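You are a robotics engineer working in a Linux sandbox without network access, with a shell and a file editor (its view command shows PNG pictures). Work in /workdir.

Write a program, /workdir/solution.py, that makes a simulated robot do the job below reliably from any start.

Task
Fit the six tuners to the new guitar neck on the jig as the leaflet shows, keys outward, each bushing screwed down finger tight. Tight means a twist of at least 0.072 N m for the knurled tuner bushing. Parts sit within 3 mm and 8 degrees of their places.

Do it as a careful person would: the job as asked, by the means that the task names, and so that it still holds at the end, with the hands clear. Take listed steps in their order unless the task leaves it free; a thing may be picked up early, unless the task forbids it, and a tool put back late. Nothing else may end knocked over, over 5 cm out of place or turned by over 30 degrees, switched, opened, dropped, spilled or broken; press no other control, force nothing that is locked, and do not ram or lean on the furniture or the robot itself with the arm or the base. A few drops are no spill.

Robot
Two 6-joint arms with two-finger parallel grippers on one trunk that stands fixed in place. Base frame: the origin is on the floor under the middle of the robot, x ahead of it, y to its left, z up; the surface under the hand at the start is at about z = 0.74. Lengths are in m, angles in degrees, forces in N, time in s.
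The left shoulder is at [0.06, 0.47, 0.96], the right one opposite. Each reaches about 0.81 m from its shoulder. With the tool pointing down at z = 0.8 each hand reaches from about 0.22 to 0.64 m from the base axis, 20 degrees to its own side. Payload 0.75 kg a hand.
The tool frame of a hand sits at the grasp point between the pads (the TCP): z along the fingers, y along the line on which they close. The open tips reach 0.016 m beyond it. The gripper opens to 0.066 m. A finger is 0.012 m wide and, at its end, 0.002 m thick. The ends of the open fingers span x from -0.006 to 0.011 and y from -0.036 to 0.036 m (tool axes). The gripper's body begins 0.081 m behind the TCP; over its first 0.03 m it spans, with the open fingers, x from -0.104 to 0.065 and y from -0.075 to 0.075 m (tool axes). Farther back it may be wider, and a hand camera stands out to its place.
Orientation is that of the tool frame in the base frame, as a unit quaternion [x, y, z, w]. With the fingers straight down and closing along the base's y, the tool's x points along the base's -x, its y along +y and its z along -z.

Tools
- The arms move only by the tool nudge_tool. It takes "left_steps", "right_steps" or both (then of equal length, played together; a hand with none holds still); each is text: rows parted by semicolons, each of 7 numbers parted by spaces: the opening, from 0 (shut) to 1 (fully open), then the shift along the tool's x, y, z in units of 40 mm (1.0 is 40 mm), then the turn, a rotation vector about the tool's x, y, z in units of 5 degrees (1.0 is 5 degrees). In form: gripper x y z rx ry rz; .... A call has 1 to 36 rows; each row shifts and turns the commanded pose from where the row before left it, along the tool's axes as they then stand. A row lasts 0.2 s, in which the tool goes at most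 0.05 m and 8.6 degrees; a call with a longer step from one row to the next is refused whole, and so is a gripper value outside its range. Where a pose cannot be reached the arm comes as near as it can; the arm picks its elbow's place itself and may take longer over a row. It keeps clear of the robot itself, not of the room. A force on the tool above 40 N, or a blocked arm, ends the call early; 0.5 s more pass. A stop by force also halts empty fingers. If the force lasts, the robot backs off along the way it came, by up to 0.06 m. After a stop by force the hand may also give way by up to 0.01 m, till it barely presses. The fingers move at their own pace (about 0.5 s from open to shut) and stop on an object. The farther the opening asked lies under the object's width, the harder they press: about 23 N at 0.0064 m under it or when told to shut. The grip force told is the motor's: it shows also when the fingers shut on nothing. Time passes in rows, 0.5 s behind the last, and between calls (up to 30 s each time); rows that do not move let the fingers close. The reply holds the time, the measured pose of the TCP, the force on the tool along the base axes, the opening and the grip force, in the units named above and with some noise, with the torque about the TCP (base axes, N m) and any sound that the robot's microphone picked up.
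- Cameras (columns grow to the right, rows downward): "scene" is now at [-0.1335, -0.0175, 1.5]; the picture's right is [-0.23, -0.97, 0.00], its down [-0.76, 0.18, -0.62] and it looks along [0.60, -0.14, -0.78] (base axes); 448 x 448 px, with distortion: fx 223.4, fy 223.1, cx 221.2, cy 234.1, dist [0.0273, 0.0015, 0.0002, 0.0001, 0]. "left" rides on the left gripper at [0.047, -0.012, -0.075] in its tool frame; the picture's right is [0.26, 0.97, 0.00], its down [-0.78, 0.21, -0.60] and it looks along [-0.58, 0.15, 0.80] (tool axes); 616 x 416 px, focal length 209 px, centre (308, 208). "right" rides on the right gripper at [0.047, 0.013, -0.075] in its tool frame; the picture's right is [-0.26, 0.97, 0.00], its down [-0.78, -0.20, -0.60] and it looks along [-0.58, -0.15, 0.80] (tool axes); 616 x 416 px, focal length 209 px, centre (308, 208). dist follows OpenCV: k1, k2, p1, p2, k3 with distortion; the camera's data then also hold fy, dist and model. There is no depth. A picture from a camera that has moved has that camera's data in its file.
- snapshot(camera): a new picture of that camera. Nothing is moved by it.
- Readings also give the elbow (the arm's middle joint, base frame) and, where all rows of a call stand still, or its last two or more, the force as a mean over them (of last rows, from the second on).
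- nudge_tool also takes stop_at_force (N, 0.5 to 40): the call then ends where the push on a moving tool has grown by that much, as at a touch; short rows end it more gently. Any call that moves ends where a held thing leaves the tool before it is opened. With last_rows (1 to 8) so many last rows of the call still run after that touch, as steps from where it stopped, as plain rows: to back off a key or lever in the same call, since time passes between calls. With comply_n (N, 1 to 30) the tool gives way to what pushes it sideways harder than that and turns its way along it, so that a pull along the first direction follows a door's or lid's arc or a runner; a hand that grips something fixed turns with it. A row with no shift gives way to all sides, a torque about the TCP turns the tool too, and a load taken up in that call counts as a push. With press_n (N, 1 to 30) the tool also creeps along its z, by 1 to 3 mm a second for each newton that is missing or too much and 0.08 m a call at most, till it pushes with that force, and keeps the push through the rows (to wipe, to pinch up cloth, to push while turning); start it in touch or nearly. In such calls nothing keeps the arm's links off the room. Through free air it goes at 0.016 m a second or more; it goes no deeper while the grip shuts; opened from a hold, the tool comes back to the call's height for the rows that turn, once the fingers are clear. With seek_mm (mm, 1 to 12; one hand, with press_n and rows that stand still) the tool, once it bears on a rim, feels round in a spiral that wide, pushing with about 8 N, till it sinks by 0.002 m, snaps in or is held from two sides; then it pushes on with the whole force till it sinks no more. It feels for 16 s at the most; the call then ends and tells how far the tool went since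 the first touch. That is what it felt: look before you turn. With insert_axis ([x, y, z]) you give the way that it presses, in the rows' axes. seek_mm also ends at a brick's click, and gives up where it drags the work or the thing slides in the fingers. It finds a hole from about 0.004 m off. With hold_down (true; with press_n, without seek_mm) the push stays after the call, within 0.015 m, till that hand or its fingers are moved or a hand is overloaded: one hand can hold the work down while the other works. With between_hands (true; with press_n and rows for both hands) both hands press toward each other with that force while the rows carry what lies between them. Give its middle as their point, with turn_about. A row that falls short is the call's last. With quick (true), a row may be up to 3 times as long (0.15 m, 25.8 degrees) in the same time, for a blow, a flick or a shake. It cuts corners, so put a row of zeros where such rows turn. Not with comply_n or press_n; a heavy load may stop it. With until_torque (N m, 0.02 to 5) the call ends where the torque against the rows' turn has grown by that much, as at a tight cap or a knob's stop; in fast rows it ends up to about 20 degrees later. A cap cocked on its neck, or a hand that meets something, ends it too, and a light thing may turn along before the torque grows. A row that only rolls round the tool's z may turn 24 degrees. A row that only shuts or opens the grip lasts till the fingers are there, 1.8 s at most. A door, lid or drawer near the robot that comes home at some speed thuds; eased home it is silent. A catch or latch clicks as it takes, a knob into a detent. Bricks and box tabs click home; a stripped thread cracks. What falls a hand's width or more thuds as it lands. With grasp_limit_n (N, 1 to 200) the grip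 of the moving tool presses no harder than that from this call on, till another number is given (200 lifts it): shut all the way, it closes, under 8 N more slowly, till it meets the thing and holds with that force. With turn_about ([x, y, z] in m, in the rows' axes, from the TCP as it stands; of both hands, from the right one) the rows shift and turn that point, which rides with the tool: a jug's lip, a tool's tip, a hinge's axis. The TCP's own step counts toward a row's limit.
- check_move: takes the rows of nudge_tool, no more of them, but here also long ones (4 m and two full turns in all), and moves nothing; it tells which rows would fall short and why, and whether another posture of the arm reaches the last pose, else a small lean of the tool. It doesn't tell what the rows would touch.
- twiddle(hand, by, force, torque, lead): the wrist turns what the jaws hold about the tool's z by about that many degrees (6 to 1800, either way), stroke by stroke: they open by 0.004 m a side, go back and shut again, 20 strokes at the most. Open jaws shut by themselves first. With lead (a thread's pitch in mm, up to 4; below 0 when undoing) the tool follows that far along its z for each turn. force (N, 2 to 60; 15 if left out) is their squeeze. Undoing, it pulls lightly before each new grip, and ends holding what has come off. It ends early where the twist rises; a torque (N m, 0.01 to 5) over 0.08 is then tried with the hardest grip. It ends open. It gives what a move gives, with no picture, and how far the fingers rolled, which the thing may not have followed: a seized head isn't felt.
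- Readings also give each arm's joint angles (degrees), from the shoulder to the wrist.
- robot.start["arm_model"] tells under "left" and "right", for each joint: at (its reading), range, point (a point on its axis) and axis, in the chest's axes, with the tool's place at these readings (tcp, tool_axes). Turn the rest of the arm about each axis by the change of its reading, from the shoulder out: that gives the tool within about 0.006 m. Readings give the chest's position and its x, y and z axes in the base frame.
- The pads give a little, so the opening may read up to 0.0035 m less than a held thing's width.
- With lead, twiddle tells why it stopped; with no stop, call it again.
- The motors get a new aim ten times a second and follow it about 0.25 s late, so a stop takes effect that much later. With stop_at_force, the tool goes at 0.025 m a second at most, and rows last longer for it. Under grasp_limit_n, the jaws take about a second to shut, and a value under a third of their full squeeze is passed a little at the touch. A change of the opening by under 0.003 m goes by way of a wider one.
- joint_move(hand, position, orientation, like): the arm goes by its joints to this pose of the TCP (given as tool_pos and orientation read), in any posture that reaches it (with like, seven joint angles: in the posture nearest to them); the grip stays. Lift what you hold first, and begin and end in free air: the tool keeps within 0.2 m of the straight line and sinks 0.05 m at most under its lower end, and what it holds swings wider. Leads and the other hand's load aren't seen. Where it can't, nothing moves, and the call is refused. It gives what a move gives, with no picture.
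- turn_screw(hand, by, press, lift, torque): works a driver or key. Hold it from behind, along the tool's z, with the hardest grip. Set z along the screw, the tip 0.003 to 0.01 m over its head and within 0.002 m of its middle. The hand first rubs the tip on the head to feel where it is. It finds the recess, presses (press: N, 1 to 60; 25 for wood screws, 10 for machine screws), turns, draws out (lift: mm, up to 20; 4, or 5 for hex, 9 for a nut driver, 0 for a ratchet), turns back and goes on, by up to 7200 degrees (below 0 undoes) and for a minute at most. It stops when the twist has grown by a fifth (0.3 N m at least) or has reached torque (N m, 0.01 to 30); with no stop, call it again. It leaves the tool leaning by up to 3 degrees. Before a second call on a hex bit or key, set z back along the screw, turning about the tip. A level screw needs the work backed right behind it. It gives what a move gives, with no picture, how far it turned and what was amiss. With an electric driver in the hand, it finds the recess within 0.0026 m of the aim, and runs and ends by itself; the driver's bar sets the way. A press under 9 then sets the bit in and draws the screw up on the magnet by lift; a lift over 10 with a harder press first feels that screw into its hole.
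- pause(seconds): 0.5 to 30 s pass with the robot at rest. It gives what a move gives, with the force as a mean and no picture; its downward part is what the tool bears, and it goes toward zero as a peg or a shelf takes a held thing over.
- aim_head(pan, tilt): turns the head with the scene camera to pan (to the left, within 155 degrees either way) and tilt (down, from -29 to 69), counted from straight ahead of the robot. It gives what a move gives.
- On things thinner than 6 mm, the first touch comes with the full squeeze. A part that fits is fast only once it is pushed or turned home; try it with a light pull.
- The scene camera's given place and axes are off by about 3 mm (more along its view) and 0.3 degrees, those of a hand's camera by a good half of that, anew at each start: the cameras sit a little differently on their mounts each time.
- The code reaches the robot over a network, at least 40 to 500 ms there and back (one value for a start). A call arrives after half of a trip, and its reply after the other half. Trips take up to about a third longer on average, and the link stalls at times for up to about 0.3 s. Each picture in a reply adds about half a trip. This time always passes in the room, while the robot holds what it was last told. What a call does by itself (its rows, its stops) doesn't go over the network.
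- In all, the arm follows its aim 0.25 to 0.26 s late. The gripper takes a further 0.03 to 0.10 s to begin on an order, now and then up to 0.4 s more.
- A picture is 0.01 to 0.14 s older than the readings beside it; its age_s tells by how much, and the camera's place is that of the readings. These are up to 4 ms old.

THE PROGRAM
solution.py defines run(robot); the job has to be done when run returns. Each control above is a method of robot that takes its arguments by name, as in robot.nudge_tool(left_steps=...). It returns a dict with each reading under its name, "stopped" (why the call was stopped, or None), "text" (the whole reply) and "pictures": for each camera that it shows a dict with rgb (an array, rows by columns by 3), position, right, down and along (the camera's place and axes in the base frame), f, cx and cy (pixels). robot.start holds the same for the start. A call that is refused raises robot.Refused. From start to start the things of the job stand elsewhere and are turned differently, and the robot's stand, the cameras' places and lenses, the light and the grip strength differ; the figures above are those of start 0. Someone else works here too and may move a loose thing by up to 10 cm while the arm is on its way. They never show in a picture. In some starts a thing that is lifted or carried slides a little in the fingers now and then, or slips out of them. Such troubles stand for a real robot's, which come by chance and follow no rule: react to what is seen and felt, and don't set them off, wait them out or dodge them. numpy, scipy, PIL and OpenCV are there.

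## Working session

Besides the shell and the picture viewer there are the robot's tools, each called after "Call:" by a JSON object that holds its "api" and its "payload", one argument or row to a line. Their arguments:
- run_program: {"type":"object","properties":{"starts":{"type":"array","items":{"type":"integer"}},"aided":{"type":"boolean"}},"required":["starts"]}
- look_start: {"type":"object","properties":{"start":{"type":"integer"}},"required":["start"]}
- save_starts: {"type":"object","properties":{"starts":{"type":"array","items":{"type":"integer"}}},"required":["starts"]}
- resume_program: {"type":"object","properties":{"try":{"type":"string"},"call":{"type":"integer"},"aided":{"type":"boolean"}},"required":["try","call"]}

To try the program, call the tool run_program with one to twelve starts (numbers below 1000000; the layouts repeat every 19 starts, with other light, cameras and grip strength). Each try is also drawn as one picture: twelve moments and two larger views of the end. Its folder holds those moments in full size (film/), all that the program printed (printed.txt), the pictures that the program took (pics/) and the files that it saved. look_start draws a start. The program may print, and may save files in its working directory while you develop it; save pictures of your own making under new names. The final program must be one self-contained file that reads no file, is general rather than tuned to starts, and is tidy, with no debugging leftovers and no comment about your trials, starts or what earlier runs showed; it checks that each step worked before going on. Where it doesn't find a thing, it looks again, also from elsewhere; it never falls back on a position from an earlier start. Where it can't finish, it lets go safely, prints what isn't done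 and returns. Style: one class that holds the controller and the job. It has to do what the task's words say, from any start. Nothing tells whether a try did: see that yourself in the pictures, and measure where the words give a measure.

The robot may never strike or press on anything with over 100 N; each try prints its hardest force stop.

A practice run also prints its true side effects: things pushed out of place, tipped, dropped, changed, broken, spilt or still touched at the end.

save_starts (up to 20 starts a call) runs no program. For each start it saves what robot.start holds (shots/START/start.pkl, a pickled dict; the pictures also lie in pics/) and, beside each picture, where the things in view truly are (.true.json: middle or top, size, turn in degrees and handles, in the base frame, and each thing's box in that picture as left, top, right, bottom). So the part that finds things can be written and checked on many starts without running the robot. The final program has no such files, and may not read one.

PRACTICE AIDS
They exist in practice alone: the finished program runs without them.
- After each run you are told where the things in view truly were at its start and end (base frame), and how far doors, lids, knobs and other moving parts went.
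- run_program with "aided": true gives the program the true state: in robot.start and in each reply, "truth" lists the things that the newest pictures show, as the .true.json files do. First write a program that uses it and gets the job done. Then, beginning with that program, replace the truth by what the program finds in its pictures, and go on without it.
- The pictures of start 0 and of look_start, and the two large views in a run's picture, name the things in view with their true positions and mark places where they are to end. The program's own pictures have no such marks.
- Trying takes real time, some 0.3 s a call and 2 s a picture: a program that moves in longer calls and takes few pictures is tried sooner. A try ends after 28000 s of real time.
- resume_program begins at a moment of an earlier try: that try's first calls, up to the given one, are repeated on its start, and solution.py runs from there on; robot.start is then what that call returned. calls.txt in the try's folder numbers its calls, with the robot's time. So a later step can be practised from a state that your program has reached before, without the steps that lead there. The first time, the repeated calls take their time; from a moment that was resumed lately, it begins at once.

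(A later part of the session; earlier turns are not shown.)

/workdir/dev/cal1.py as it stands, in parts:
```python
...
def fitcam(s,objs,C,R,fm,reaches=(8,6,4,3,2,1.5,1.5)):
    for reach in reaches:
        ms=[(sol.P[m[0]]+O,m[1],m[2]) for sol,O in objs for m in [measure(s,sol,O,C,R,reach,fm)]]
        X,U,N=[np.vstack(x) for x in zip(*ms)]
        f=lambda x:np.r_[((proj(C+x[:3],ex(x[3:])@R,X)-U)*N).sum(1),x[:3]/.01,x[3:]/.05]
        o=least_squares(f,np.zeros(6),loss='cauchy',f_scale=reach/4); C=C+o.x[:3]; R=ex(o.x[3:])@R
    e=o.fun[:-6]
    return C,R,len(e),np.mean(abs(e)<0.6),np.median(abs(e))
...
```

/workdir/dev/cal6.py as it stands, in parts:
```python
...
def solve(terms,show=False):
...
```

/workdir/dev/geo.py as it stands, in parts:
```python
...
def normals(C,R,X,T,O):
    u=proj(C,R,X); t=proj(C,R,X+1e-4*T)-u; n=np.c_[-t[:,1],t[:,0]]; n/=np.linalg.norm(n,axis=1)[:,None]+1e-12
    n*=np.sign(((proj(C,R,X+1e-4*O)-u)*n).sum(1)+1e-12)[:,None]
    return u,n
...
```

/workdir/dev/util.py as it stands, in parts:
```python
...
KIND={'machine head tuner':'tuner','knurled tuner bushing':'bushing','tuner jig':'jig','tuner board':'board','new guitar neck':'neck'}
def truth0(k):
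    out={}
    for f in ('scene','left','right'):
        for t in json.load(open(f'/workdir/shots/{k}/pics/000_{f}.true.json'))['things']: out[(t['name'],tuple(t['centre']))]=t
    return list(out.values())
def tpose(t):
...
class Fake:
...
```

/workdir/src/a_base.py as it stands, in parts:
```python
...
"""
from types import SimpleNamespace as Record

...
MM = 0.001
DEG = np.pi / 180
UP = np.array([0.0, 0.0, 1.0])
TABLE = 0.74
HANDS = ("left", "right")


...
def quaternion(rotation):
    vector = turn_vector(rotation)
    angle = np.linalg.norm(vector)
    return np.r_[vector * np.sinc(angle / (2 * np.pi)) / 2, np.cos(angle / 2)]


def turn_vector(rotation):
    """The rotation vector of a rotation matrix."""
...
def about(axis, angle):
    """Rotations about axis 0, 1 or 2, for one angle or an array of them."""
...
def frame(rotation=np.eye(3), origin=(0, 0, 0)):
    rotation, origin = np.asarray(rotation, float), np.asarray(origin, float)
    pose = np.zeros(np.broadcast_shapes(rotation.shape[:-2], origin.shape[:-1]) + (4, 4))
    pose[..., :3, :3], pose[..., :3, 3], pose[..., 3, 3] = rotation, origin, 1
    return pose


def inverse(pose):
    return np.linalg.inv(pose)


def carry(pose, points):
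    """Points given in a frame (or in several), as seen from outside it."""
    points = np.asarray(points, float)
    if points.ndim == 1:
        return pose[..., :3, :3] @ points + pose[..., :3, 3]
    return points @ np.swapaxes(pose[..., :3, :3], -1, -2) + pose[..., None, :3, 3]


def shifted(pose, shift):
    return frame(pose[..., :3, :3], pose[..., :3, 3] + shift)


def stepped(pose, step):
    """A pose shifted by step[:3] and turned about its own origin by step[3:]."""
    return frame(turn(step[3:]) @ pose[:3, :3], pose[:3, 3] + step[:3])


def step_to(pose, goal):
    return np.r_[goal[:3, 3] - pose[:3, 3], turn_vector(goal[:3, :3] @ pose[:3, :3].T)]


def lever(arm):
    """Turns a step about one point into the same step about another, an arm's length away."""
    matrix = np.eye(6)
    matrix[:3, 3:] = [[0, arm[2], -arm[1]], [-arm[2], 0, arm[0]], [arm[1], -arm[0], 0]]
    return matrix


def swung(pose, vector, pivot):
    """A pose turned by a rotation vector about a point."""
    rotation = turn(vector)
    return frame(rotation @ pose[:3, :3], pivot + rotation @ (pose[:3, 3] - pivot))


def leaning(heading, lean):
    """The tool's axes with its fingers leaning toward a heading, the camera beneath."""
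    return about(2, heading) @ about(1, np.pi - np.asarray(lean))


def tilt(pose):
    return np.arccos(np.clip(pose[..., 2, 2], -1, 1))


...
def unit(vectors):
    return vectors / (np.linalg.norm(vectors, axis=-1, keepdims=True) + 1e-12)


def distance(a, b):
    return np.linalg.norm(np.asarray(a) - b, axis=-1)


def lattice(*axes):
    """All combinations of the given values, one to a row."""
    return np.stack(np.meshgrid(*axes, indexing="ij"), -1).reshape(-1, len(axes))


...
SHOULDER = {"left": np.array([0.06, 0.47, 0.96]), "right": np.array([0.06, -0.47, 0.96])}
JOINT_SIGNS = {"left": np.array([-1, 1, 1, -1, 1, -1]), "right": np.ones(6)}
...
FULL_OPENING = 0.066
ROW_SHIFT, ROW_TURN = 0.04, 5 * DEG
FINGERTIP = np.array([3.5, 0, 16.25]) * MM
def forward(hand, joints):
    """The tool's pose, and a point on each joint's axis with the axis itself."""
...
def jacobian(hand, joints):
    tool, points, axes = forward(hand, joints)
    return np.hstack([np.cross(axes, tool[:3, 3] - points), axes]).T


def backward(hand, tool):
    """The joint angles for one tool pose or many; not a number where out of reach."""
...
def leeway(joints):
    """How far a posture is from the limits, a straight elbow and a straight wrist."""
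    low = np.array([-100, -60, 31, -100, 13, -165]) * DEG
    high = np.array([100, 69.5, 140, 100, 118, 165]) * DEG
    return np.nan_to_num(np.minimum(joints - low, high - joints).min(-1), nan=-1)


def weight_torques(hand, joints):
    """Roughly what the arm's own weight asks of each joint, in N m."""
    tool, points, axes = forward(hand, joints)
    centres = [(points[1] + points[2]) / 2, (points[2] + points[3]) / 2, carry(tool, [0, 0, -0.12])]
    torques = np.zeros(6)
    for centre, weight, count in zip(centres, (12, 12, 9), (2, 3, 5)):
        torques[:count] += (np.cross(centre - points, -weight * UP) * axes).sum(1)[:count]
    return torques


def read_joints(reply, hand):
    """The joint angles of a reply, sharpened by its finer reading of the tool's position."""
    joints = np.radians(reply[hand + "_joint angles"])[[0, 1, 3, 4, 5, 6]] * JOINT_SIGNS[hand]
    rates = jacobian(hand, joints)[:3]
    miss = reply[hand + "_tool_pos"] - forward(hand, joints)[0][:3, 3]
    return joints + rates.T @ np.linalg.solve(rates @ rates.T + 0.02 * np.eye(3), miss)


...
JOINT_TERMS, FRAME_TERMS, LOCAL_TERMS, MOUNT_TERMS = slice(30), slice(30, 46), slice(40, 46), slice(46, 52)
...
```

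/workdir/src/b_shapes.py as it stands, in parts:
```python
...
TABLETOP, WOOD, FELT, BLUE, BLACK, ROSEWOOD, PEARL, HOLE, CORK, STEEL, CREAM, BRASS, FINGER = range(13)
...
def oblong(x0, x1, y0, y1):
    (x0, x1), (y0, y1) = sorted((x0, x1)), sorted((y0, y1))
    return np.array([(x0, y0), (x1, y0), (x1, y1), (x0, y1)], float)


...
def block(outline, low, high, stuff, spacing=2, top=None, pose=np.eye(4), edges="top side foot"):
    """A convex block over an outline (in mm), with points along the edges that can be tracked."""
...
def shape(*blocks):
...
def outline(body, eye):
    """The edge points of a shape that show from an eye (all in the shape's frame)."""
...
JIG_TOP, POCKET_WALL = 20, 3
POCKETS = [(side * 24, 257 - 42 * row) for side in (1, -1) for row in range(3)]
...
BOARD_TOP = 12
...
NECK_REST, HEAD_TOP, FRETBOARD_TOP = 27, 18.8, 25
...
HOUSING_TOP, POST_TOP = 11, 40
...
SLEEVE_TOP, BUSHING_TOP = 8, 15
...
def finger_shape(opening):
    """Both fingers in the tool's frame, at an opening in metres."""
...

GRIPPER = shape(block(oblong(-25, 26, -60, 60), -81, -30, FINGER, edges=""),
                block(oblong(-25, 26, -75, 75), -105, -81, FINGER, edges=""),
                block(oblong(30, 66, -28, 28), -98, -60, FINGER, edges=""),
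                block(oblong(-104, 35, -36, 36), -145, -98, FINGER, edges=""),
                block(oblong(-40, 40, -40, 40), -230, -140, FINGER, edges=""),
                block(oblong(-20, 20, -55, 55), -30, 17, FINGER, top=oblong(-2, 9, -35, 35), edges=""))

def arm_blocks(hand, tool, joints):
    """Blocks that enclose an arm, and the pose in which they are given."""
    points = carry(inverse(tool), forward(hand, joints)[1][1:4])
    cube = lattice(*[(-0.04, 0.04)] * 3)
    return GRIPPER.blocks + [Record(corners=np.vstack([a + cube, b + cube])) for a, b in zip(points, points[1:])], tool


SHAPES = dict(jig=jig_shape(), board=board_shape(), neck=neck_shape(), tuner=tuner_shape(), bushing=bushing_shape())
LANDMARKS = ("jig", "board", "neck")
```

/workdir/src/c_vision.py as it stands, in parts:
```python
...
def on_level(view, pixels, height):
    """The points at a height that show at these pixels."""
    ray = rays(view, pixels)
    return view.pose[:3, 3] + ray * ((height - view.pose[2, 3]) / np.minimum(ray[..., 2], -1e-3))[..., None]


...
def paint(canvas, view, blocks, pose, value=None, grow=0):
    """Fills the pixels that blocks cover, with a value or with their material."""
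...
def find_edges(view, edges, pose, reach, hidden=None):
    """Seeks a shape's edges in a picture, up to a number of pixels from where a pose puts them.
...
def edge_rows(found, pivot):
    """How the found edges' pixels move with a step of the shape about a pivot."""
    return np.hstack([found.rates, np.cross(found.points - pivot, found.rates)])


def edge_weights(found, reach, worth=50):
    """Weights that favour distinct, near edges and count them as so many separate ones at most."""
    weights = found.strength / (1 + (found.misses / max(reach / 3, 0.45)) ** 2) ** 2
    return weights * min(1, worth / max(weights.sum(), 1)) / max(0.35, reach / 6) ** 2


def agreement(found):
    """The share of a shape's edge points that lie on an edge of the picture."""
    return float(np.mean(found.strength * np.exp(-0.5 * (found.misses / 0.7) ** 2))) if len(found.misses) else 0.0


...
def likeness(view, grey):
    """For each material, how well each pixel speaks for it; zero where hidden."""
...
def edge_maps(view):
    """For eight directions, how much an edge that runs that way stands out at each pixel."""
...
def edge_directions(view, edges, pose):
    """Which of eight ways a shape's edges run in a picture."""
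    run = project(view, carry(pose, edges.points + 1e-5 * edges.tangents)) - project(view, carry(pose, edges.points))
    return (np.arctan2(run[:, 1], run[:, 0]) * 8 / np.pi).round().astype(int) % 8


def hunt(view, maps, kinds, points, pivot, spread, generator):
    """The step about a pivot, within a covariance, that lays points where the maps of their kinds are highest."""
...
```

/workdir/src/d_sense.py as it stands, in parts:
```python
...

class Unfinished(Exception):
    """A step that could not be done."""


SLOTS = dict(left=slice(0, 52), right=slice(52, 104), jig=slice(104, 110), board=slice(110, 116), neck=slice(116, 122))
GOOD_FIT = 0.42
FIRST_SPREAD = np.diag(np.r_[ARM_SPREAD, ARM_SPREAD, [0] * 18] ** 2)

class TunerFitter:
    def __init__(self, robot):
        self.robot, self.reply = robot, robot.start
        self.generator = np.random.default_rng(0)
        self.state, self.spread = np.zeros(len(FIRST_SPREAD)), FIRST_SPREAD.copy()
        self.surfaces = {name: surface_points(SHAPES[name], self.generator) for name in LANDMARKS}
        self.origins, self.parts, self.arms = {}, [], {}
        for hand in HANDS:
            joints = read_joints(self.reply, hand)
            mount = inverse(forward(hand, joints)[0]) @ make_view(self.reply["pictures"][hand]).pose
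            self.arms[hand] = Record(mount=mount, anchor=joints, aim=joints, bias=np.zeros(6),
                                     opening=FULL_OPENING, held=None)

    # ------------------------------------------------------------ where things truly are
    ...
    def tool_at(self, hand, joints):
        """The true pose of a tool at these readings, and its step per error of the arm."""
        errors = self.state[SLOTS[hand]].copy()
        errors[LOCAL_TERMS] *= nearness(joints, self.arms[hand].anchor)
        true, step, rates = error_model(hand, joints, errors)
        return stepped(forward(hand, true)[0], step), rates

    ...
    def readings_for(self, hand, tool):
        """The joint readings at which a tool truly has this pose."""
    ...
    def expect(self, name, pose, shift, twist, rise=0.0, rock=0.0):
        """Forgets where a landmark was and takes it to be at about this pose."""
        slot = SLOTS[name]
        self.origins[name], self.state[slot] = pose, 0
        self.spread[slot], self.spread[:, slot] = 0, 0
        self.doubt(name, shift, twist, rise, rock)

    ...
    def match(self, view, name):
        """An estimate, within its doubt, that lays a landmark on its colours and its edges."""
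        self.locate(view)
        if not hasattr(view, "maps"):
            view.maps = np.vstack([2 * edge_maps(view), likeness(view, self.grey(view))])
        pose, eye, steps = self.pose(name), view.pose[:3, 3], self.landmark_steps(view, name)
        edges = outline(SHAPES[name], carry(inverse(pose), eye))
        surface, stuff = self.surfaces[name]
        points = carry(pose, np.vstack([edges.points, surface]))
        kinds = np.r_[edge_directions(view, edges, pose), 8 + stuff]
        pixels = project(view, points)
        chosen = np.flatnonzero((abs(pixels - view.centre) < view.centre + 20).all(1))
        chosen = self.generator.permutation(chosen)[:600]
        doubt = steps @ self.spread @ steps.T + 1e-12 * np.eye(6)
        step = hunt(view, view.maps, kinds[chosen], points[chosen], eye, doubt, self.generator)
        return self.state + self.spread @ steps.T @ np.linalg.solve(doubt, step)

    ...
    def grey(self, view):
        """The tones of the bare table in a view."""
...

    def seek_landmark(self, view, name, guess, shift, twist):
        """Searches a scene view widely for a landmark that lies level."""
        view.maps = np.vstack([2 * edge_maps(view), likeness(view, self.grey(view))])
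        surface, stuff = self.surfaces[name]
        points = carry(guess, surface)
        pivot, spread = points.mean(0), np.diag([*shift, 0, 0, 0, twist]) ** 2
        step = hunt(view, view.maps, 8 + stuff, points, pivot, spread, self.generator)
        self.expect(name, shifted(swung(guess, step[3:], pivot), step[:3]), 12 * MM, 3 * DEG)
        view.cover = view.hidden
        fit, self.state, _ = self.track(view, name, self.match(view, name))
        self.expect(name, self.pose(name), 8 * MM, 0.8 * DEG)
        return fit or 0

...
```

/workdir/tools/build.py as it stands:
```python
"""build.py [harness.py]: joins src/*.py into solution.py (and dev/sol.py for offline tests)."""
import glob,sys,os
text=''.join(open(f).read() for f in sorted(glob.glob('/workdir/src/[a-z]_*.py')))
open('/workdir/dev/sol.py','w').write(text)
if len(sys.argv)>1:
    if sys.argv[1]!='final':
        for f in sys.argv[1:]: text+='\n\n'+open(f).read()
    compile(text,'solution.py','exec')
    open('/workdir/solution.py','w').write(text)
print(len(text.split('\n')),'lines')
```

```bash
cd /workdir && python - <<'EOF'
p='/workdir/src/a_base.py'; s=open(p).read()
s=s.replace('''def read_joints(''','''def slack(hand, joints):
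    """How far the joints sag from their command, and by how much more or less friction holds them."""
    torques = weight_torques(hand, joints)
    return (np.array([0, 0.34 + 0.077 * torques[1], 0.45, 0, 0.53 * torques[4], 0]) * DEG,
            np.array([0.15, 0.5 + 0.031 * torques[1], 0.4, 0.15, 0.18, 0.15]) * DEG)


def read_joints(''')
open(p,'w').write(s)
p='/workdir/src/b_shapes.py'; s=open(p).read()
a=s.index('GRIPPER = shape('); b=s.index('def arm_blocks')
s=s[:a]+'''def gripper_shape(hand):
    """A hand behind its fingers, in the tool's frame."""
    side = -12.5 if hand == "left" else 12.5
    return shape(block(oblong(-25, 26, -75, 75), -105, -81, FINGER, 8),
                 block(oblong(33, 66, side - 16, side + 16), -97, -61, FINGER, 6),
                 block(oblong(-104, 35, -36, 36), -145, -99, FINGER, 8),
                 block(oblong(-40, 40, -40, 40), -230, -145, FINGER, 12))


def skin(body, spacing):
    """Points all over the blocks of a shape."""
    points = []
    for item in body.blocks:
        corners = item.corners.reshape(2, 2, 2, 3)
        corners = np.stack([corners[:, 0], corners[:, 1, ::-1]], 1)
        counts = [2 + int(np.linalg.norm(np.diff(corners, axis=k), axis=-1).max() / spacing) for k in range(3)]
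        shares = lattice(*[np.linspace(0, 1, count) for count in counts])
        shares = shares[((shares == 0) | (shares == 1)).any(1)]
        points.append(np.einsum("ni,nj,nk,ijkp->np", *np.stack([1 - shares.T, shares.T], -1), corners))
    return np.vstack(points)


GRIPPERS = {hand: gripper_shape(hand) for hand in HANDS}


'''+s[b:]
s=s.replace("return GRIPPER.blocks + [","return GRIPPERS[hand].blocks + finger_shape(FULL_OPENING).blocks + [")
open(p,'w').write(s)
EOF
cat > src/e_move.py <<'EOF'

    # ------------------------------------------------------------ moving

    def order(self, control, **arguments):
        self.reply = getattr(self.robot, control)(**arguments)
        return self.reply

    def play(self, hand, commands, opening=None, **options):
        """Sends commanded postures as rows, and tells whether they were played to their end."""
        arm = self.arms[hand]
        if opening is not None:
            arm.opening = min(opening, FULL_OPENING)
        poses = np.array([forward(hand, joints)[0] for joints in [arm.aim, *commands]])
        rows = [" ".join(f"{value:.6f}" for value in (arm.opening / FULL_OPENING, *step[:3, 3] / ROW_SHIFT,
                                                      *turn_vector(step[:3, :3]) / ROW_TURN))
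                for step in inverse(poses[:-1]) @ poses[1:]]
        for first in range(0, len(rows), MOST_ROWS):
            reply = self.order("nudge_tool", **{hand + "_steps": ";".join(rows[first:first + MOST_ROWS])}, **options)
            if reply["stopped"] or "short" in reply["text"]:
                self.lose_aim(hand)
                return False
        arm.aim = commands[-1]
        return True

    def lose_aim(self, hand):
        """Guesses the command after a call that has changed it in its own way."""
        arm, joints = self.arms[hand], self.joints(hand)
        arm.aim, arm.sure = joints - slack(hand, joints)[0] - arm.bias, False

    def jump(self, hand, joints):
        """Goes to a posture by a joint move, which also makes the command known again."""
        arm = self.arms[hand]
        arm.aim, arm.sure = joints - slack(hand, joints)[0] - arm.bias, True
        pose = forward(hand, arm.aim)[0]
        self.order("joint_move", hand=hand, position=pose[:3, 3].tolist(), orientation=quaternion(pose[:3, :3]).tolist(),
                   like=np.insert(arm.aim * JOINT_SIGNS[hand] / DEG, 2, 0).tolist())

    def follow(self, hand, postures, **options):
        """Moves through postures, commanding beyond each by what sag and friction take away."""
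        if not np.isfinite(postures).all():
            raise Mishap("a pose is out of reach")
        arm, last, commands = self.arms[hand], self.joints(hand), []
        sag, friction = slack(hand, last)
        lead = (arm.aim - last + sag + arm.bias) / friction
        for joints in postures:
            lead = np.clip(lead + (joints - last) / (0.05 * DEG), -1, 1)
            sag, friction = slack(hand, joints)
            commands += in_rows(hand, (commands or [arm.aim])[-1], joints - sag - arm.bias + lead * friction)
            last = joints
        return self.play(hand, commands, **options)

    def line(self, hand, start, goal, pace):
        """The postures along a straight line between two tool poses, a pace apart."""
        step = step_to(start, goal)
        count = int(max(np.linalg.norm(step[:3]) / pace, np.linalg.norm(step[3:]) / (6 * DEG))) + 1
        return [self.readings_for(hand, stepped(start, step * (k + 1) / count)) for k in range(count)]

    def glide(self, hand, goal, pace=20 * MM, **options):
        return self.follow(hand, self.line(hand, self.tool(hand), goal, pace), **options)

    def rise(self, hand, height, **options):
        return self.glide(hand, shifted(self.tool(hand), height * UP), **options)

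    def grip(self, hand, opening, **options):
        """Moves the fingers alone and waits for them."""
        return self.play(hand, [self.arms[hand].aim] * 2, opening, **options)

    def arrive(self, hand, goal, run=8 * MM, **options):
        """Comes down on a pose with every joint running steadily, and learns from the miss."""
        joints = self.readings_for(hand, goal)
        way = self.readings_for(hand, shifted(goal, run * UP)) - joints
        way = np.copysign(np.maximum(abs(way), 0.25 * DEG), way)
        done = self.follow(hand, [joints + share * way for share in (1, 1, 0.67, 0.33, 0)], **options)
        miss = self.tool(hand)[:3, 3] - goal[:3, 3]
        if done and self.arms[hand].sure:
            self.arms[hand].bias[:3] += np.clip(0.7 * np.linalg.solve(jacobian(hand, joints)[:3, :3], miss), -0.5 * DEG, 0.5 * DEG)
        return miss

    def settle(self, hand, goal, tolerance, **options):
        """Arrives at a pose again and again, till it is met closely enough."""
        for _ in range(4):
            if np.linalg.norm(self.arrive(hand, goal, **options) * (1, 1, 0.5)) < tolerance:
                break

    def lowest(self, hand, tool):
        """The height of the lowest point of a hand and of what it holds."""
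        held, corners = self.arms[hand].held, [GRIPPERS[hand].corners, finger_shape(self.arms[hand].opening).corners]
        if held:
            corners.append(carry(held.grip, SHAPES[held.kind].corners))
        return carry(tool, np.vstack(corners))[:, 2].min()

    def aloft(self, hand, tool):
        """A tool pose raised, if need be, above everything on the table."""
        return shifted(tool, max(SAFE_HEIGHT - self.lowest(hand, tool), 0) * UP)

    def travel(self, hand, goal, opening=None):
        """Goes up, across and down to a tool pose; the other arm makes way first."""
        other = HANDS[hand == "left"]
        if not self.arms[other].parked and not self.arms[other].watching:
            self.park(other)
        self.arms[hand].parked = False
        self.cross(hand, goal, opening)

    def cross(self, hand, goal, opening=None):
        held = self.arms[hand].held
        for _ in range(3):
            if not self.arms[hand].sure:
                self.glide(hand, self.aloft(hand, self.tool(hand)))
                self.jump(hand, self.joints(hand))
            start = self.tool(hand)
            up, over = self.aloft(hand, start), self.aloft(hand, goal)
            postures = self.line(hand, start, up, 30 * MM)
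            for joints in in_rows(hand, postures[-1], self.readings_for(hand, over), 0.85):
                tool = self.tool_at(hand, joints)[0]
                lift = max(SAFE_HEIGHT - self.lowest(hand, tool), 0) / distance(tool[:2, 3], SHOULDER[hand][:2])
                postures.append(joints - [0, lift, 0, 0, 0, 0])
            if self.follow(hand, postures + self.line(hand, over, goal, 20 * MM), opening=opening):
                return
            if held:
                self.check_hold(hand)
        raise Mishap("the way is blocked")

    def park(self, hand):
        self.cross(hand, frame(leaning(0, 0), SHOULDER[hand] + (0.27, 0, 0)))
        self.arms[hand].parked, self.arms[hand].watching = True, False

    def check_hold(self, hand):
        """Makes sure that the fingers still hold something."""
        if self.reply[hand + "_width"] < 0.5 * self.arms[hand].held.width:
            raise Mishap(f"the {self.arms[hand].held.kind} has slipped out")
EOF
python - <<'EOF'
p='/workdir/src/a_base.py'; s=open(p).read()
s=s.replace("ROW_SHIFT, ROW_TURN = 0.04, 5 * DEG","ROW_SHIFT, ROW_TURN, MOST_ROWS = 0.04, 5 * DEG, 36")
s=s.replace('''def weight_torques(''','''def in_rows(hand, start, goal, pace=1.0):
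    """Postures from one to another, each within a share of a row's limits from the last."""
    if not np.isfinite(goal - start).all():
        return [goal]
    rates = np.array([jacobian(hand, joints) @ (goal - start) for joints in (start, (start + goal) / 2, goal)])
    shift, swing = np.linalg.norm(rates.reshape(3, 2, 3), axis=2).max(0)
    return list(np.linspace(start, goal, int(max(shift / 0.046, swing / (8 * DEG)) / pace) + 2)[1:])


def weight_torques(''')
s=s.replace("TABLE = 0.74\n","TABLE = 0.74\nSAFE_HEIGHT = 0.825\n")
open(p,'w').write(s)
p='/workdir/src/d_sense.py'; s=open(p).read()
s=s.replace('''class Unfinished(Exception):
    """A step that could not be done."""
''','''class Mishap(Exception):
    """A step that went wrong."""
''')
s=s.replace("opening=FULL_OPENING, held=None)","sure=False,\n                                     opening=FULL_OPENING, held=None, parked=False, watching=False)").replace("bias=np.zeros(6),\n                                     sure=False,\n","bias=np.zeros(6), sure=False,\n")
open(p,'w').write(s)
EOF
grep -n "self.arms\[hand\] = Record" -A3 src/d_sense.py; python - <<'EOF'
import pickle
L=pickle.load(open('/workdir/runs/007_start1/log.pkl','rb'))
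print(L[0]['r']['text']); print(L[5]['r']['text'])
import glob
seen=set()
for f in glob.glob('/workdir/runs/00[2-6]*/log.pkl'):
    for e in pickle.load(open(f,'rb')):
        for l in e['r']['text'].split('\n'):
            import re
            k=re.sub(r'[-\d.]+','#',l)[:50]
            if k not in seen and ':' not in l[:22]: seen.add(k); print(e['name'],'|',l[:300])
        if e['r']['stopped'] and e['r']['stopped'][:20] not in seen: seen.add(e['r']['stopped'][:20]); print('STOPPED',e['r']['stopped'])
EOF
```

```text
24:            self.arms[hand] = Record(mount=mount, anchor=joints, aim=joints, bias=np.zeros(6), sure=False,
25-                                     opening=FULL_OPENING, held=None, parked=False, watching=False)
26-
27-    # ------------------------------------------------------------ where things truly are
t: 1.9
left_tool_pos: [0.3006, 0.4991, 0.9967]
left_orientation: [0.0, 1.0, -0.001, -0.009]
left_force: [9.9, 0.6, 3.7]
left_ft_torque: [-0.09, 0.25, 0.04]
left_width: 0.0664
left_finger_force: 0.0
left_joint angles: [-6.8, -20.0, 0.0, 122.7, -0.1, 78.3, -6.9]
left_elbow: [0.0127, 0.4657, 1.2641]
right_tool_pos: [0.3687, -0.1945, 1.0242]
right_orientation: [-0.003, 1.0, -0.003, -0.005]
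right_force: [-3.2, -1.8, -2.0]
right_ft_torque: [-0.03, -0.13, 0.01]
right_width: 0.0659
right_finger_force: 0.2
right_joint angles: [41.7, 11.3, 0.0, 82.3, 0.2, 87.2, 41.3]
right_elbow: [0.1467, -0.3928, 1.2434]
chest position: [-0.0, 0.0, 0.9601]
chest axes: [[1.0, 0.0001, 0.0], [-0.0001, 1.0, 0.0], [0.0, 0.0, 1.0]]
head pan, tilt: [-8.2, 48.9]
t: 8.8
left_tool_pos: [0.5576, 0.0199, 0.8642]
left_orientation: [0.337, 0.873, -0.127, 0.328]
left_force: [1.3, -2.0, 3.7]
left_mean force: [1.62, -1.95, 4.19]
left_ft_torque: [0.24, 0.2, 0.01]
left_width: 0.0664
left_finger_force: 0.1
left_joint angles: [42.1, 46.8, 0.0, 64.3, 0.0, 27.8, -0.1]
left_elbow: [0.2517, 0.292, 1.1243]
right_tool_pos: [0.299, -0.4991, 0.9959]
right_orientation: [-0.001, 1.0, 0.002, -0.007]
right_force: [5.9, -0.7, 1.3]
right_mean force: [5.84, -0.08, 1.66]
right_ft_torque: [0.08, 0.17, -0.03]
right_width: 0.0659
right_finger_force: 0.0
right_joint angles: [-7.0, -20.3, 0.0, 123.1, 0.1, 78.1, -7.2]
right_elbow: [0.0109, -0.4649, 1.2604]
left joints allow a turn about the tool's z of: [170.0, -170.0]
chest position: [-0.0, 0.0, 0.9601]
chest axes: [[1.0, 0.0, 0.0], [0.0, 1.0, 0.0], [0.0, 0.0, 1.0]]
head pan, tilt: [-8.2, 48.9]
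nudge_tool | left joints allow a turn about the tool's z of: [160.0, -180.0]
snapshot | taken
nudge_tool | right joints allow a turn about the tool's z of: [180.0, -160.0]Traceback (most recent call last):
  File "<stdin>", line 8, in <module>
KeyError: 'r'
```

```bash
cd /workdir && ls runs/007_start0 runs/007_start0/pics | head -40; head -8 runs/007_start0/calls.txt | cut -c1-200; python - <<'EOF'
import pickle,cv2,numpy as np,glob
L=pickle.load(open('/workdir/runs/007_start0/log.pkl','rb'))
ims=[list(e['r']['pictures'].values())[0]['rgb'] for e in L if e['name']=='snapshot']
for f in sorted(glob.glob('/workdir/runs/007_start0/pics/*right*.png'))[:4]:
    a=cv2.imread(f)[...,::-1]; print(f,[int(abs(a.astype(int)-i).max()) for i in ims[:4]])
EOF
```

```text
runs/007_start0:
calls.txt
film
film.png
log.pkl
pics
printed.txt
solution.py

runs/007_start0/pics:
000_left.json
000_left.png
000_right.json
000_right.png
000_scene.json
000_scene.png
007_right.json
007_right.png
010_right.json
010_right.png
012_right.json
012_right.png
014_right.json
014_right.png
017_right.json
017_right.png
019_right.json
019_right.png
021_right.json
021_right.png
024_right.json
024_right.png
026_right.json
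026_right.png
028_right.json
028_right.png
031_right.json
031_right.png
1 1.9 s joint_move
2 4.0 s joint_move
3 6.4 s joint_move
4 9.3 s joint_move
5 10.9 s nudge_tool
6 11.0 s snapshot
7 13.2 s nudge_tool
8 13.3 s snapshot
/workdir/runs/007_start0/pics/000_right.png [243, 254, 249, 248]
/workdir/runs/007_start0/pics/007_right.png [0, 138, 134, 142]
/workdir/runs/007_start0/pics/010_right.png [138, 0, 152, 160]
/workdir/runs/007_start0/pics/012_right.png [134, 152, 0, 106]
```

```bash
cd /workdir && cat >> src/b_shapes.py <<'EOF'

# Where the fingers pinch each kind of part, and how thick it is there.
PINCH_POINT = dict(tuner=np.array([0, 0, 28 * MM]), bushing=np.array([0, 0, 11.8 * MM]))
PINCH_WIDTH = dict(tuner=4.6 * MM, bushing=14.2 * MM)
GRIP_MARGIN = 14 * MM


def hand_points(hand, opening):
    """Points on a hand that must stay clear of things, and by how much."""
    fingers = skin(finger_shape(opening), 5 * MM)
    fingers = fingers[(fingers[:, 2] > -25 * MM) | (abs(fingers[:, 0]) > 17 * MM)]
    points = np.vstack([fingers[(fingers[:, 2] > -25 * MM) | (np.arange(len(fingers)) % 3 == 0)], GRIPPERS[hand].points])
    return points, np.clip((FINGERTIP[2] - points[:, 2]) / 15, 0, 4 * MM)


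def grasp_set(kind):
    """Tool poses in a part's frame, as grasps by their turns about the part's axis, and their costs."""
    leans = np.array([10, 20, 28, 35, 41, 46, 51, 56, 66, 78, 90, 102] + [114, 124, 129, 134, 140, 160] * (kind == "bushing"))
    leans = np.r_[0, leans, -leans] * DEG
    depth = 7.5 if kind == "tuner" else 3.2
    pinches = np.array([(0, depth, 0), (2.4, 2.8, 0.5), (-2.4, 2.8, 0.5)])
    lean, pinch, azimuth = lattice(leans, np.arange(3), np.arange(24) * 15 * DEG).T
    aside, depth, costs = pinches[pinch.astype(int)].T
    contact = FINGERTIP + np.c_[aside, 0 * aside, -depth] * MM
    poses = frame(leaning(azimuth, lean), PINCH_POINT[kind]) @ frame(origin=-contact)
    if kind == "bushing":
        return Record(poses=poses.reshape(-1, 24, 4, 4), costs=costs[::24])
    tips = hand_points("left", PINCH_WIDTH[kind] + GRIP_MARGIN)[0], hand_points("left", PINCH_WIDTH[kind])[0]
    tips = np.vstack([points[points[:, 2] > -25 * MM] for points in tips])
    tuner = shape(*[SHAPES[kind].blocks[k] for k in (0, 1, 4)])
    free = [np.maximum.reduceat(carry(pose, tips) @ tuner.normals.T - tuner.offsets, tuner.firsts, axis=1).min() > 0.7 * MM
            for pose in poses]
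    return Record(poses=poses[free, None], costs=costs[free])


GRASPS = {kind: grasp_set(kind) for kind in PINCH_POINT}
EOF
cat >> src/c_vision.py <<'EOF'


def fit_shape(view, body, pose, spread, hidden, reaches):
    """A shape's pose from its edges and from a prior with this covariance; then its covariance and its fit."""
    step = np.zeros(6)
    for reach in reaches:
        now = stepped(pose, step)
        found = find_edges(view, outline(body, carry(inverse(now), view.pose[:3, 3])), now, reach, hidden)
        rows = edge_rows(found, now[:3, 3])
        weighted = rows.T * edge_weights(found, reach)
        information = weighted @ rows
        gain = spread @ inverse(np.eye(6) + information @ spread)
        step = gain @ (weighted @ found.misses + information @ step)
    return stepped(pose, step), gain, agreement(found)


def looseness(shifts, twists, axes=np.eye(3), pivot=np.zeros(3)):
    """The covariance of a pose that may shift along three axes and twist about them at a pivot beside it."""
    root = lever(-pivot) @ np.kron(np.eye(2), axes) * np.r_[np.multiply(shifts, MM), np.multiply(twists, DEG)]
    return root @ root.T
EOF
cat > src/f_parts.py <<'EOF'

    # ------------------------------------------------------------ the small parts

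    def place_of(self, part):
        """Where a part is now, be it loose, held or fitted."""
        for hand, arm in self.arms.items():
            if arm.held is part:
                return self.tool(hand) @ part.grip
        return part.pose if part.seat is None else self.seat_pose(part.kind, part.seat)

    def seat_pose(self, kind, seat):
        """Where a tuner or a bushing belongs."""
        x, y = POCKETS[seat]
        height = JIG_TOP if kind == "tuner" else JIG_TOP + HOUSING_TOP + HEAD_TOP - 4 - SLEEVE_TOP
        return self.pose("jig") @ frame(about(2, np.pi * (x < 0)), np.array([x, y, height]) * MM)

    def screen(self, view, part):
        """The pixels in which the fingers or nearer parts hide a part."""
        hidden, eye = view.hidden.copy(), view.pose[:3, 3]
        for other in self.parts:
            if other is not part and distance(self.place_of(other)[:3, 3], eye) < distance(self.place_of(part)[:3, 3], eye):
                paint(hidden, view, SHAPES[other.kind].blocks, self.place_of(other), 1, grow=1)
        return hidden

    def match_part(self, view, kind, pose, spread, hidden):
        """The pose of a part, within a covariance, that fits a view best; its covariance and its fit."""
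        body = SHAPES[kind]
        edges = outline(body, carry(inverse(pose), view.pose[:3, 3]))
        step = hunt(view, self.maps(view), edge_directions(view, edges, pose), carry(pose, edges.points),
                    pose[:3, 3], spread, self.generator)
        return max((fit_shape(view, body, pose, spread, hidden, reaches, start)
                    for start, reaches in ((step, (3, 2, 2)), (0 * step, (5, 3, 2, 2)))), key=lambda result: result[2])

    def refit(self, view, part):
        """Measures a lying part anew, and tells how well it fits."""
        level = tilt(part.pose) < 4 * DEG or tilt(part.pose) > 176 * DEG
        spread = looseness((2, 2, 0.7), (0.5, 0.5, 4) if level else (3, 3, 4))
        pose, _, fit = self.match_part(view, part.kind, part.pose, spread, self.screen(view, part))
        if fit > PART_FIT:
            part.pose = pose
        return fit

    def measure_grip(self, hand, view, doubt):
        """Measures how a part sits in the fingers, which hold its axis between them."""
        part = self.arms[hand].held
        pinch, axis = carry(part.grip, PINCH_POINT[part.kind]), part.grip[:3, 2]
        flat = unit(axis * (1, 0, 1))
        grip = shifted(swung(part.grip, np.cross(axis, flat), pinch), (0, -pinch[1], 0))
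        pose = view.tool @ grip
        axes = view.tool[:3, :3] @ np.c_[np.cross((0, 1, 0), flat), (0, 1, 0), flat]
        spread = looseness((doubt, 0.25, doubt), (1, 2.5 * doubt, 2.5 * doubt), axes, pose[:3, :3] @ PINCH_POINT[part.kind])
        pose, _, fit = self.match_part(view, part.kind, pose, spread, view.hidden)
        if fit > PART_FIT:
            part.grip = inverse(view.tool) @ pose
        return fit
EOF
cat > src/g_plan.py <<'EOF'

    # ------------------------------------------------------------ planning

    def terrain(self, without=None):
        """A map of the heights of all that stands on the table, a millimetre to a cell."""
        things = [(SHAPES[name], self.pose(name)) for name in LANDMARKS if without != name] + [(SHAPES["stand"], self.stand)]
        things += [(SHAPES[part.kind], self.place_of(part)) for part in self.parts if part is not without]
        things.append((SHAPES["leaflet"], self.pose("jig")))
        heights = np.full(MAP_SIZE, TABLE, np.float32)
        for corners in sorted((carry(pose, item.corners) for body, pose in things for item in body.blocks),
                              key=lambda corners: corners[:, 2].max()):
            cv2.fillConvexPoly(heights, cv2.convexHull(cells(corners)[:, ::-1].copy()), float(corners[:, 2].max()))
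        return cv2.dilate(heights, np.ones((4, 4)))

    def rough_readings(self, hand, tools):
        errors = self.state[SLOTS[hand]]
        return backward(hand, shifted(tools, -errors[FRAME_TERMS][:3])) - errors[:6]

    def strain(self, hand, tools):
        """How awkward tool poses are for an arm; endless where it cannot take them."""
        costs = np.full(tools.shape[:-2], np.inf)
        lean = np.pi - tilt(tools)
        likely = lean < 62 * DEG
        joints = self.rough_readings(hand, tools[likely])
        room = np.minimum(leeway(joints), leeway(self.rough_readings(hand, shifted(tools[likely], 0.05 * UP))))
        awkward = (0.5 * (lean[likely] / (45 * DEG)) ** 2 + np.exp(-room / (4 * DEG)) + 0.15 * (joints[:, 5] / np.pi * 2) ** 2
                   + 0.5 * np.maximum(tools[likely][:, 2, 0], 0) + 4 * tools[likely][:, 2, 1] ** 2)
        costs[likely] = np.where(room > 0, awkward, np.inf)
        return costs

    def tightness(self, hand, tools, opening, terrain):
        """How near tool poses bring a hand to the terrain; endless where it would touch."""
        points, margins = hand_points(hand, opening)
        costs = np.zeros(len(tools))
        for first in range(0, len(tools), 200):
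            places = carry(tools[first:first + 200], points)
            gaps = (places[..., 2] - terrain[tuple(np.moveaxis(cells(places), -1, 0))] - margins).min(1)
            costs[first:first + 200] = np.where(gaps > -0.3 * MM, 0.7 * np.exp(-abs(gaps) / (3 * MM)), np.inf)
        return costs

    def ease(self, kind, pose, grasps, terrain=None):
        """For each hand and grasp, the cost of its best turn at a part's pose, and which turn that is."""
        tools = pose @ grasps
        costs = np.array([self.strain(hand, tools) for hand in HANDS])
        for hand, row in zip(HANDS, costs):
            able = np.isfinite(row)
            if terrain is not None and able.any():
                row[able] += self.tightness(hand, tools[able], PINCH_WIDTH[kind] + GRIP_MARGIN, terrain)
        return costs.min(2), costs.argmin(2)

    def stops(self, kind, terrain, lying):
        """Poses in which a part can be set down on the way, on clear and level spots."""
        size = np.ones((2 * 42 + 1,) * 2)
        level = cv2.dilate(terrain, size) - cv2.erode(terrain, size) < 0.5 * MM
        spots = carry(self.pose("board"), lattice(np.arange(-0.15, 0.17, 0.01), np.arange(-0.25, 0.14, 0.01), [0]))
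        spots = spots[level[tuple(cells(spots).T)] & (terrain[tuple(cells(spots).T)] < TABLE + (BOARD_TOP + 1) * MM)]
        spots[:, 2] = terrain[tuple(cells(spots).T)]
        spots = sorted(spots, key=lambda spot: max(distance(spot[:2], SHOULDER[hand][:2]) for hand in HANDS))
        chosen = []
        for spot in spots:
            if len(chosen) < 6 and all(distance(spot, other) > 0.045 for other in chosen):
                chosen.append(spot)
        turns = frame(about(2, np.arange(24) * 15 * DEG))
        rests = turns if kind == "tuner" else turns[:1]
        if lying:
            rests = np.vstack([rests, turns @ LYING[kind]])
        return np.array([shifted(rest, spot) for spot in chosen for rest in rests]).reshape(-1, 4, 4)

    def route(self, part, goal, holder=None):
        """The first leg of the easiest way to bring a part to its goal: hand, grasp, and where to set it down."""
        kind, terrain = part.kind, self.terrain(part)
        grasps, extra = GRASPS[kind].poses, GRASPS[kind].costs
        if holder:
            own = frame(about(2, np.arange(grasps.shape[1]) * 15 * DEG)) @ inverse(part.grip)
            grasps, extra = np.vstack([grasps, own[None]]), np.r_[extra, 0]
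            first, turns = np.full((2, len(grasps)), np.inf), np.zeros((2, len(grasps)), int)
            first[HANDS.index(holder), -1] = 0
        else:
            first, turns = self.ease(kind, part.pose, grasps, terrain)
        poses, tables, checked = [goal], [self.ease(kind, goal, grasps, terrain)[0]], {0}
        if (first + tables[0] + extra).min() > EASY_ROUTE:
            poses += list(self.stops(kind, terrain, lying=not holder and tilt(part.pose) > 60 * DEG or holder is not None))
            tables += [self.ease(kind, pose, grasps)[0] for pose in poses[1:]]
        tables = np.array(tables).reshape(len(poses), -1)
        extra, first = np.tile(extra, 2), first.ravel()
        while True:
            remaining = np.r_[0, np.full(len(poses) - 1, np.inf)]
            for _ in range(4):
                onward = (tables + remaining[:, None]).min(0) + extra
                remaining[1:] = (tables[1:] + onward).min(1) + REGRASP
            if not np.isfinite((first + onward).min()):
                raise Mishap(f"a {kind} cannot be brought to its place from where it lies")
            choice = lead = np.argmin(first + onward)
            way = [np.argmin(tables[:, choice] + remaining)]
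            while way[-1] and len(way) < 5:
                choice = np.argmin(tables[way[-1]] + onward)
                way.append(np.argmin(tables[:, choice] + remaining))
            if checked.issuperset(way):
                side, index = divmod(lead, len(grasps))
                turn_there = self.ease(kind, poses[way[0]], grasps[index:index + 1], terrain)[1][side, 0]
                return Record(hand=HANDS[side], grasp=grasps[index, turns[side, index]], final=way[0] == 0, legs=len(way),
                              pose=poses[way[0]], tool=poses[way[0]] @ grasps[index, turn_there], cost=(first + onward).min())
            for stop in set(way) - checked:
                tables[stop] = self.ease(kind, poses[stop], grasps, terrain)[0].ravel()
                checked.add(stop)
EOF
python - <<'EOF'
p='/workdir/src/c_vision.py'; s=open(p).read()
s=s.replace('''def fit_shape(view, body, pose, spread, hidden, reaches):''','''def fit_shape(view, body, pose, spread, hidden, reaches, step=np.zeros(6)):''').replace('''    step = np.zeros(6)
    for reach in reaches:
        now''','''    for reach in reaches:
        now''')
open(p,'w').write(s)
p='/workdir/src/b_shapes.py'; s=open(p).read()
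s=s.replace('''LANDMARKS = (''','''SHAPES["stand"] = shape(block(oblong(-44, 44, -565, -20), -NECK_REST, 5, WOOD, edges=""))
SHAPES["leaflet"] = shape(*[block(oblong(126 + 10 * k, 400, -200, 400), 0, 30 + 35 * k, PEARL, edges="") for k in range(7)])
LANDMARKS = (''')
s=s.replace('''GRIP_MARGIN = 14 * MM
''','''GRIP_MARGIN = 14 * MM

# How each kind of part lies when it is on its side.
LYING = dict(tuner=frame(about(0, 90 * DEG), [0, 10 * MM, 11 * MM]), bushing=frame(about(1, 90 * DEG), [-10 * MM, 0, 7.5 * MM]))

MAP_CORNER, MAP_SIZE = np.array([0, -0.85]), (1000, 1700)


def cells(points):
    """The cells of the terrain's map that lie under points."""
    return np.clip(((points[..., :2] - MAP_CORNER) / MM).astype(np.int32), 0, np.int32(MAP_SIZE) - 1)
''')
s=s.replace("def hand_points(","@cache\ndef hand_points(")
open(p,'w').write(s)
p='/workdir/src/a_base.py'; s=open(p).read()
s=s.replace("from types import","from functools import cache\nfrom types import")
open(p,'w').write(s)
p='/workdir/src/d_sense.py'; s=open(p).read()
s=s.replace("GOOD_FIT = 0.42\n","GOOD_FIT, PART_FIT = 0.42, 0.35\nEASY_ROUTE, REGRASP = 2.6, 1.2\n")
s=s.replace('''        if not hasattr(view, "maps"):
            view.maps = np.vstack([2 * edge_maps(view), likeness(view, self.grey(view))])
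''','').replace('''        view.maps = np.vstack([2 * edge_maps(view), likeness(view, self.grey(view))])
''','').replace("view.maps,","self.maps(view),")
s=s.replace('''    def seek_landmark(''','''    def maps(self, view):
        """A view's maps of edges in eight directions, followed by those of the materials."""
        if not hasattr(view, "maps"):
            view.maps = np.vstack([2 * edge_maps(view), likeness(view, self.grey(view))])
        return view.maps

    def seek_landmark(''')
s=s.replace('''        return view
''','''        return view
''')
s=s[:s.rindex("        return view\n")]+"        self.stand = self.pose(\"neck\")\n        return view\n"
open(p,'w').write(s)
EOF
python tools/build.py; cat > dev/t3.py <<'EOF'
import time;t=time.time()
from util import *
print('import',time.time()-t,{k:g.poses.shape for k,g in GRASPS.items()},len(hand_points('left',.02)[0]))
import sys
def setup(k):
    st=pickle.load(open(f'/workdir/shots/{k}/start.pkl','rb')); f=TunerFitter(Fake(st)); T=truth0(k)
    L={KIND[x['name']]:tpose(x) for x in T if x['name'] in KIND}
    if 'jig' not in L: L['jig']=frame(origin=np.round((L['board'][:3,3]+[.07,-.44,0]-[.495,-.325,0])/.05)*[.05,.05,0]+[.495,-.325,TABLE])
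    for n in LANDMARKS: f.expect(n,L[n],0,0)
    f.stand=L['neck']
    for x in T:
        if KIND.get(x['name']) in('tuner','bushing'):
            P=tpose(x); kind=KIND[x['name']]
            if x['tilt']>170: P=P@frame(about(0,np.pi),[0,0,.015])
            elif x['tilt']>70: P=P@LYING[kind]
            f.parts.append(Record(kind=kind,pose=P,seat=None,tilt=x['tilt']))
    return f
if __name__=='__main__':
  for k in map(int,sys.argv[1:]):
    f=setup(k); print('layout',k,f.pose('jig')[:2,3],len(f.parts))
    for kind in('tuner','bushing'):
        if kind=='bushing': f.expect('neck',f.pose('jig')@frame(origin=[0,.257,.027]),0,0)
        for seat,p in enumerate([p for p in f.parts if p.kind==kind][:6]):
            t=time.time()
            try:
                r=f.route(p,f.seat_pose(kind,seat)); a=p.pose@r.grasp
                print('  ',kind,p.tilt,p.pose[:2,3],r.hand,'legs',r.legs,'cost %.1f'%r.cost,'lean %.0f -> %.0f'%(180-tilt(a)/DEG,180-tilt(r.tool)/DEG),'to',r.pose[:3,3],'%.1fs'%(time.time()-t))
            except Mishap as e: print('  ',kind,p.tilt,p.pose[:2,3],e,'%.1fs'%(time.time()-t))
            p.seat=seat
EOF
cd dev; python t3.py 7 14
```

```text
1269 lines
import 1.151843786239624 {'tuner': (1763, 1, 4, 4), 'bushing': (111, 24, 4, 4)} 1089
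layout 7 [ 0.495 -0.325] 12
   tuner 0 [0.272 0.071] right legs 1 cost 0.3 lean 10 -> 10 to [ 0.519 -0.068  0.76 ] 0.3s
   tuner 0 [0.576 0.023] right legs 1 cost 1.5 lean 41 -> 41 to [ 0.519 -0.11   0.76 ] 0.1s
   tuner 0 [0.475 0.072] right legs 1 cost 0.8 lean 28 -> 28 to [ 0.519 -0.152  0.76 ] 0.1s
   tuner 0 [0.517 0.263] left legs 1 cost 0.7 lean 28 -> 28 to [ 0.471 -0.068  0.76 ] 0.1s
   tuner 0 [0.578 0.237] left legs 1 cost 1.3 lean 41 -> 41 to [ 0.471 -0.11   0.76 ] 0.1s
   tuner 0 [0.279 0.245] left legs 2 cost 1.9 lean 0 -> 0 to [0.415 0.105 0.752] 0.8s
   bushing 0 [0.539 0.072] left legs 1 cost 2.3 lean 41 -> 41 to [ 0.519 -0.068  0.778] 0.1s
   bushing 0 [0.319 0.029] right legs 1 cost 0.8 lean 10 -> 10 to [ 0.519 -0.11   0.778] 0.1s
   bushing 0 [0.416 0.047] right legs 1 cost 1.4 lean 20 -> 20 to [ 0.519 -0.152  0.778] 0.1s
   bushing 180 [0.317 0.239] a bushing cannot be brought to its place from where it lies 0.5s
   bushing 0 [0.28  0.194] left legs 2 cost 2.1 lean 0 -> 0 to [ 0.275 -0.025  0.74 ] 0.4s
   bushing 180 [0.407 0.236] a bushing cannot be brought to its place from where it lies 0.5s
layout 14 [ 0.595 -0.175] 12
   tuner 0 [0.538 0.421] left legs 1 cost 0.8 lean 28 -> 28 to [0.619 0.082 0.76 ] 0.1s
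   tuner 0 [0.611 0.332] left legs 1 cost 1.5 lean 41 -> 41 to [0.619 0.04  0.76 ] 0.1s
   tuner 0 [0.444 0.212] left legs 1 cost 2.5 lean 46 -> 46 to [ 0.619 -0.002  0.76 ] 0.1s
   tuner 35 [0.576 0.155] left legs 1 cost 0.4 lean 20 -> 20 to [0.571 0.082 0.76 ] 0.1s
   tuner 0 [0.4   0.313] left legs 1 cost 1.2 lean 28 -> 28 to [0.571 0.04  0.76 ] 0.1s
   tuner 0 [0.442 0.39 ] left legs 1 cost 1.3 lean 35 -> 35 to [ 0.571 -0.002  0.76 ] 0.1s
   bushing 0 [0.515 0.316] left legs 1 cost 2.0 lean 28 -> 28 to [0.619 0.082 0.778] 0.1s
   bushing 0 [0.636 0.184] left legs 1 cost 2.2 lean 35 -> 35 to [0.619 0.04  0.778] 0.0s
   bushing 0 [0.625 0.376] left legs 1 cost 2.9 lean 46 -> 46 to [ 0.619 -0.002  0.778] 0.1s
   bushing 0 [0.51  0.129] left legs 1 cost 1.4 lean 20 -> 20 to [0.571 0.082 0.778] 0.1s
   bushing 0 [0.382 0.376] left legs 1 cost 2.0 lean 28 -> 28 to [0.571 0.04  0.778] 0.1s
   bushing 0 [0.346 0.249] left legs 1 cost 2.3 lean 35 -> 35 to [ 0.571 -0.002  0.778] 0.1s
```

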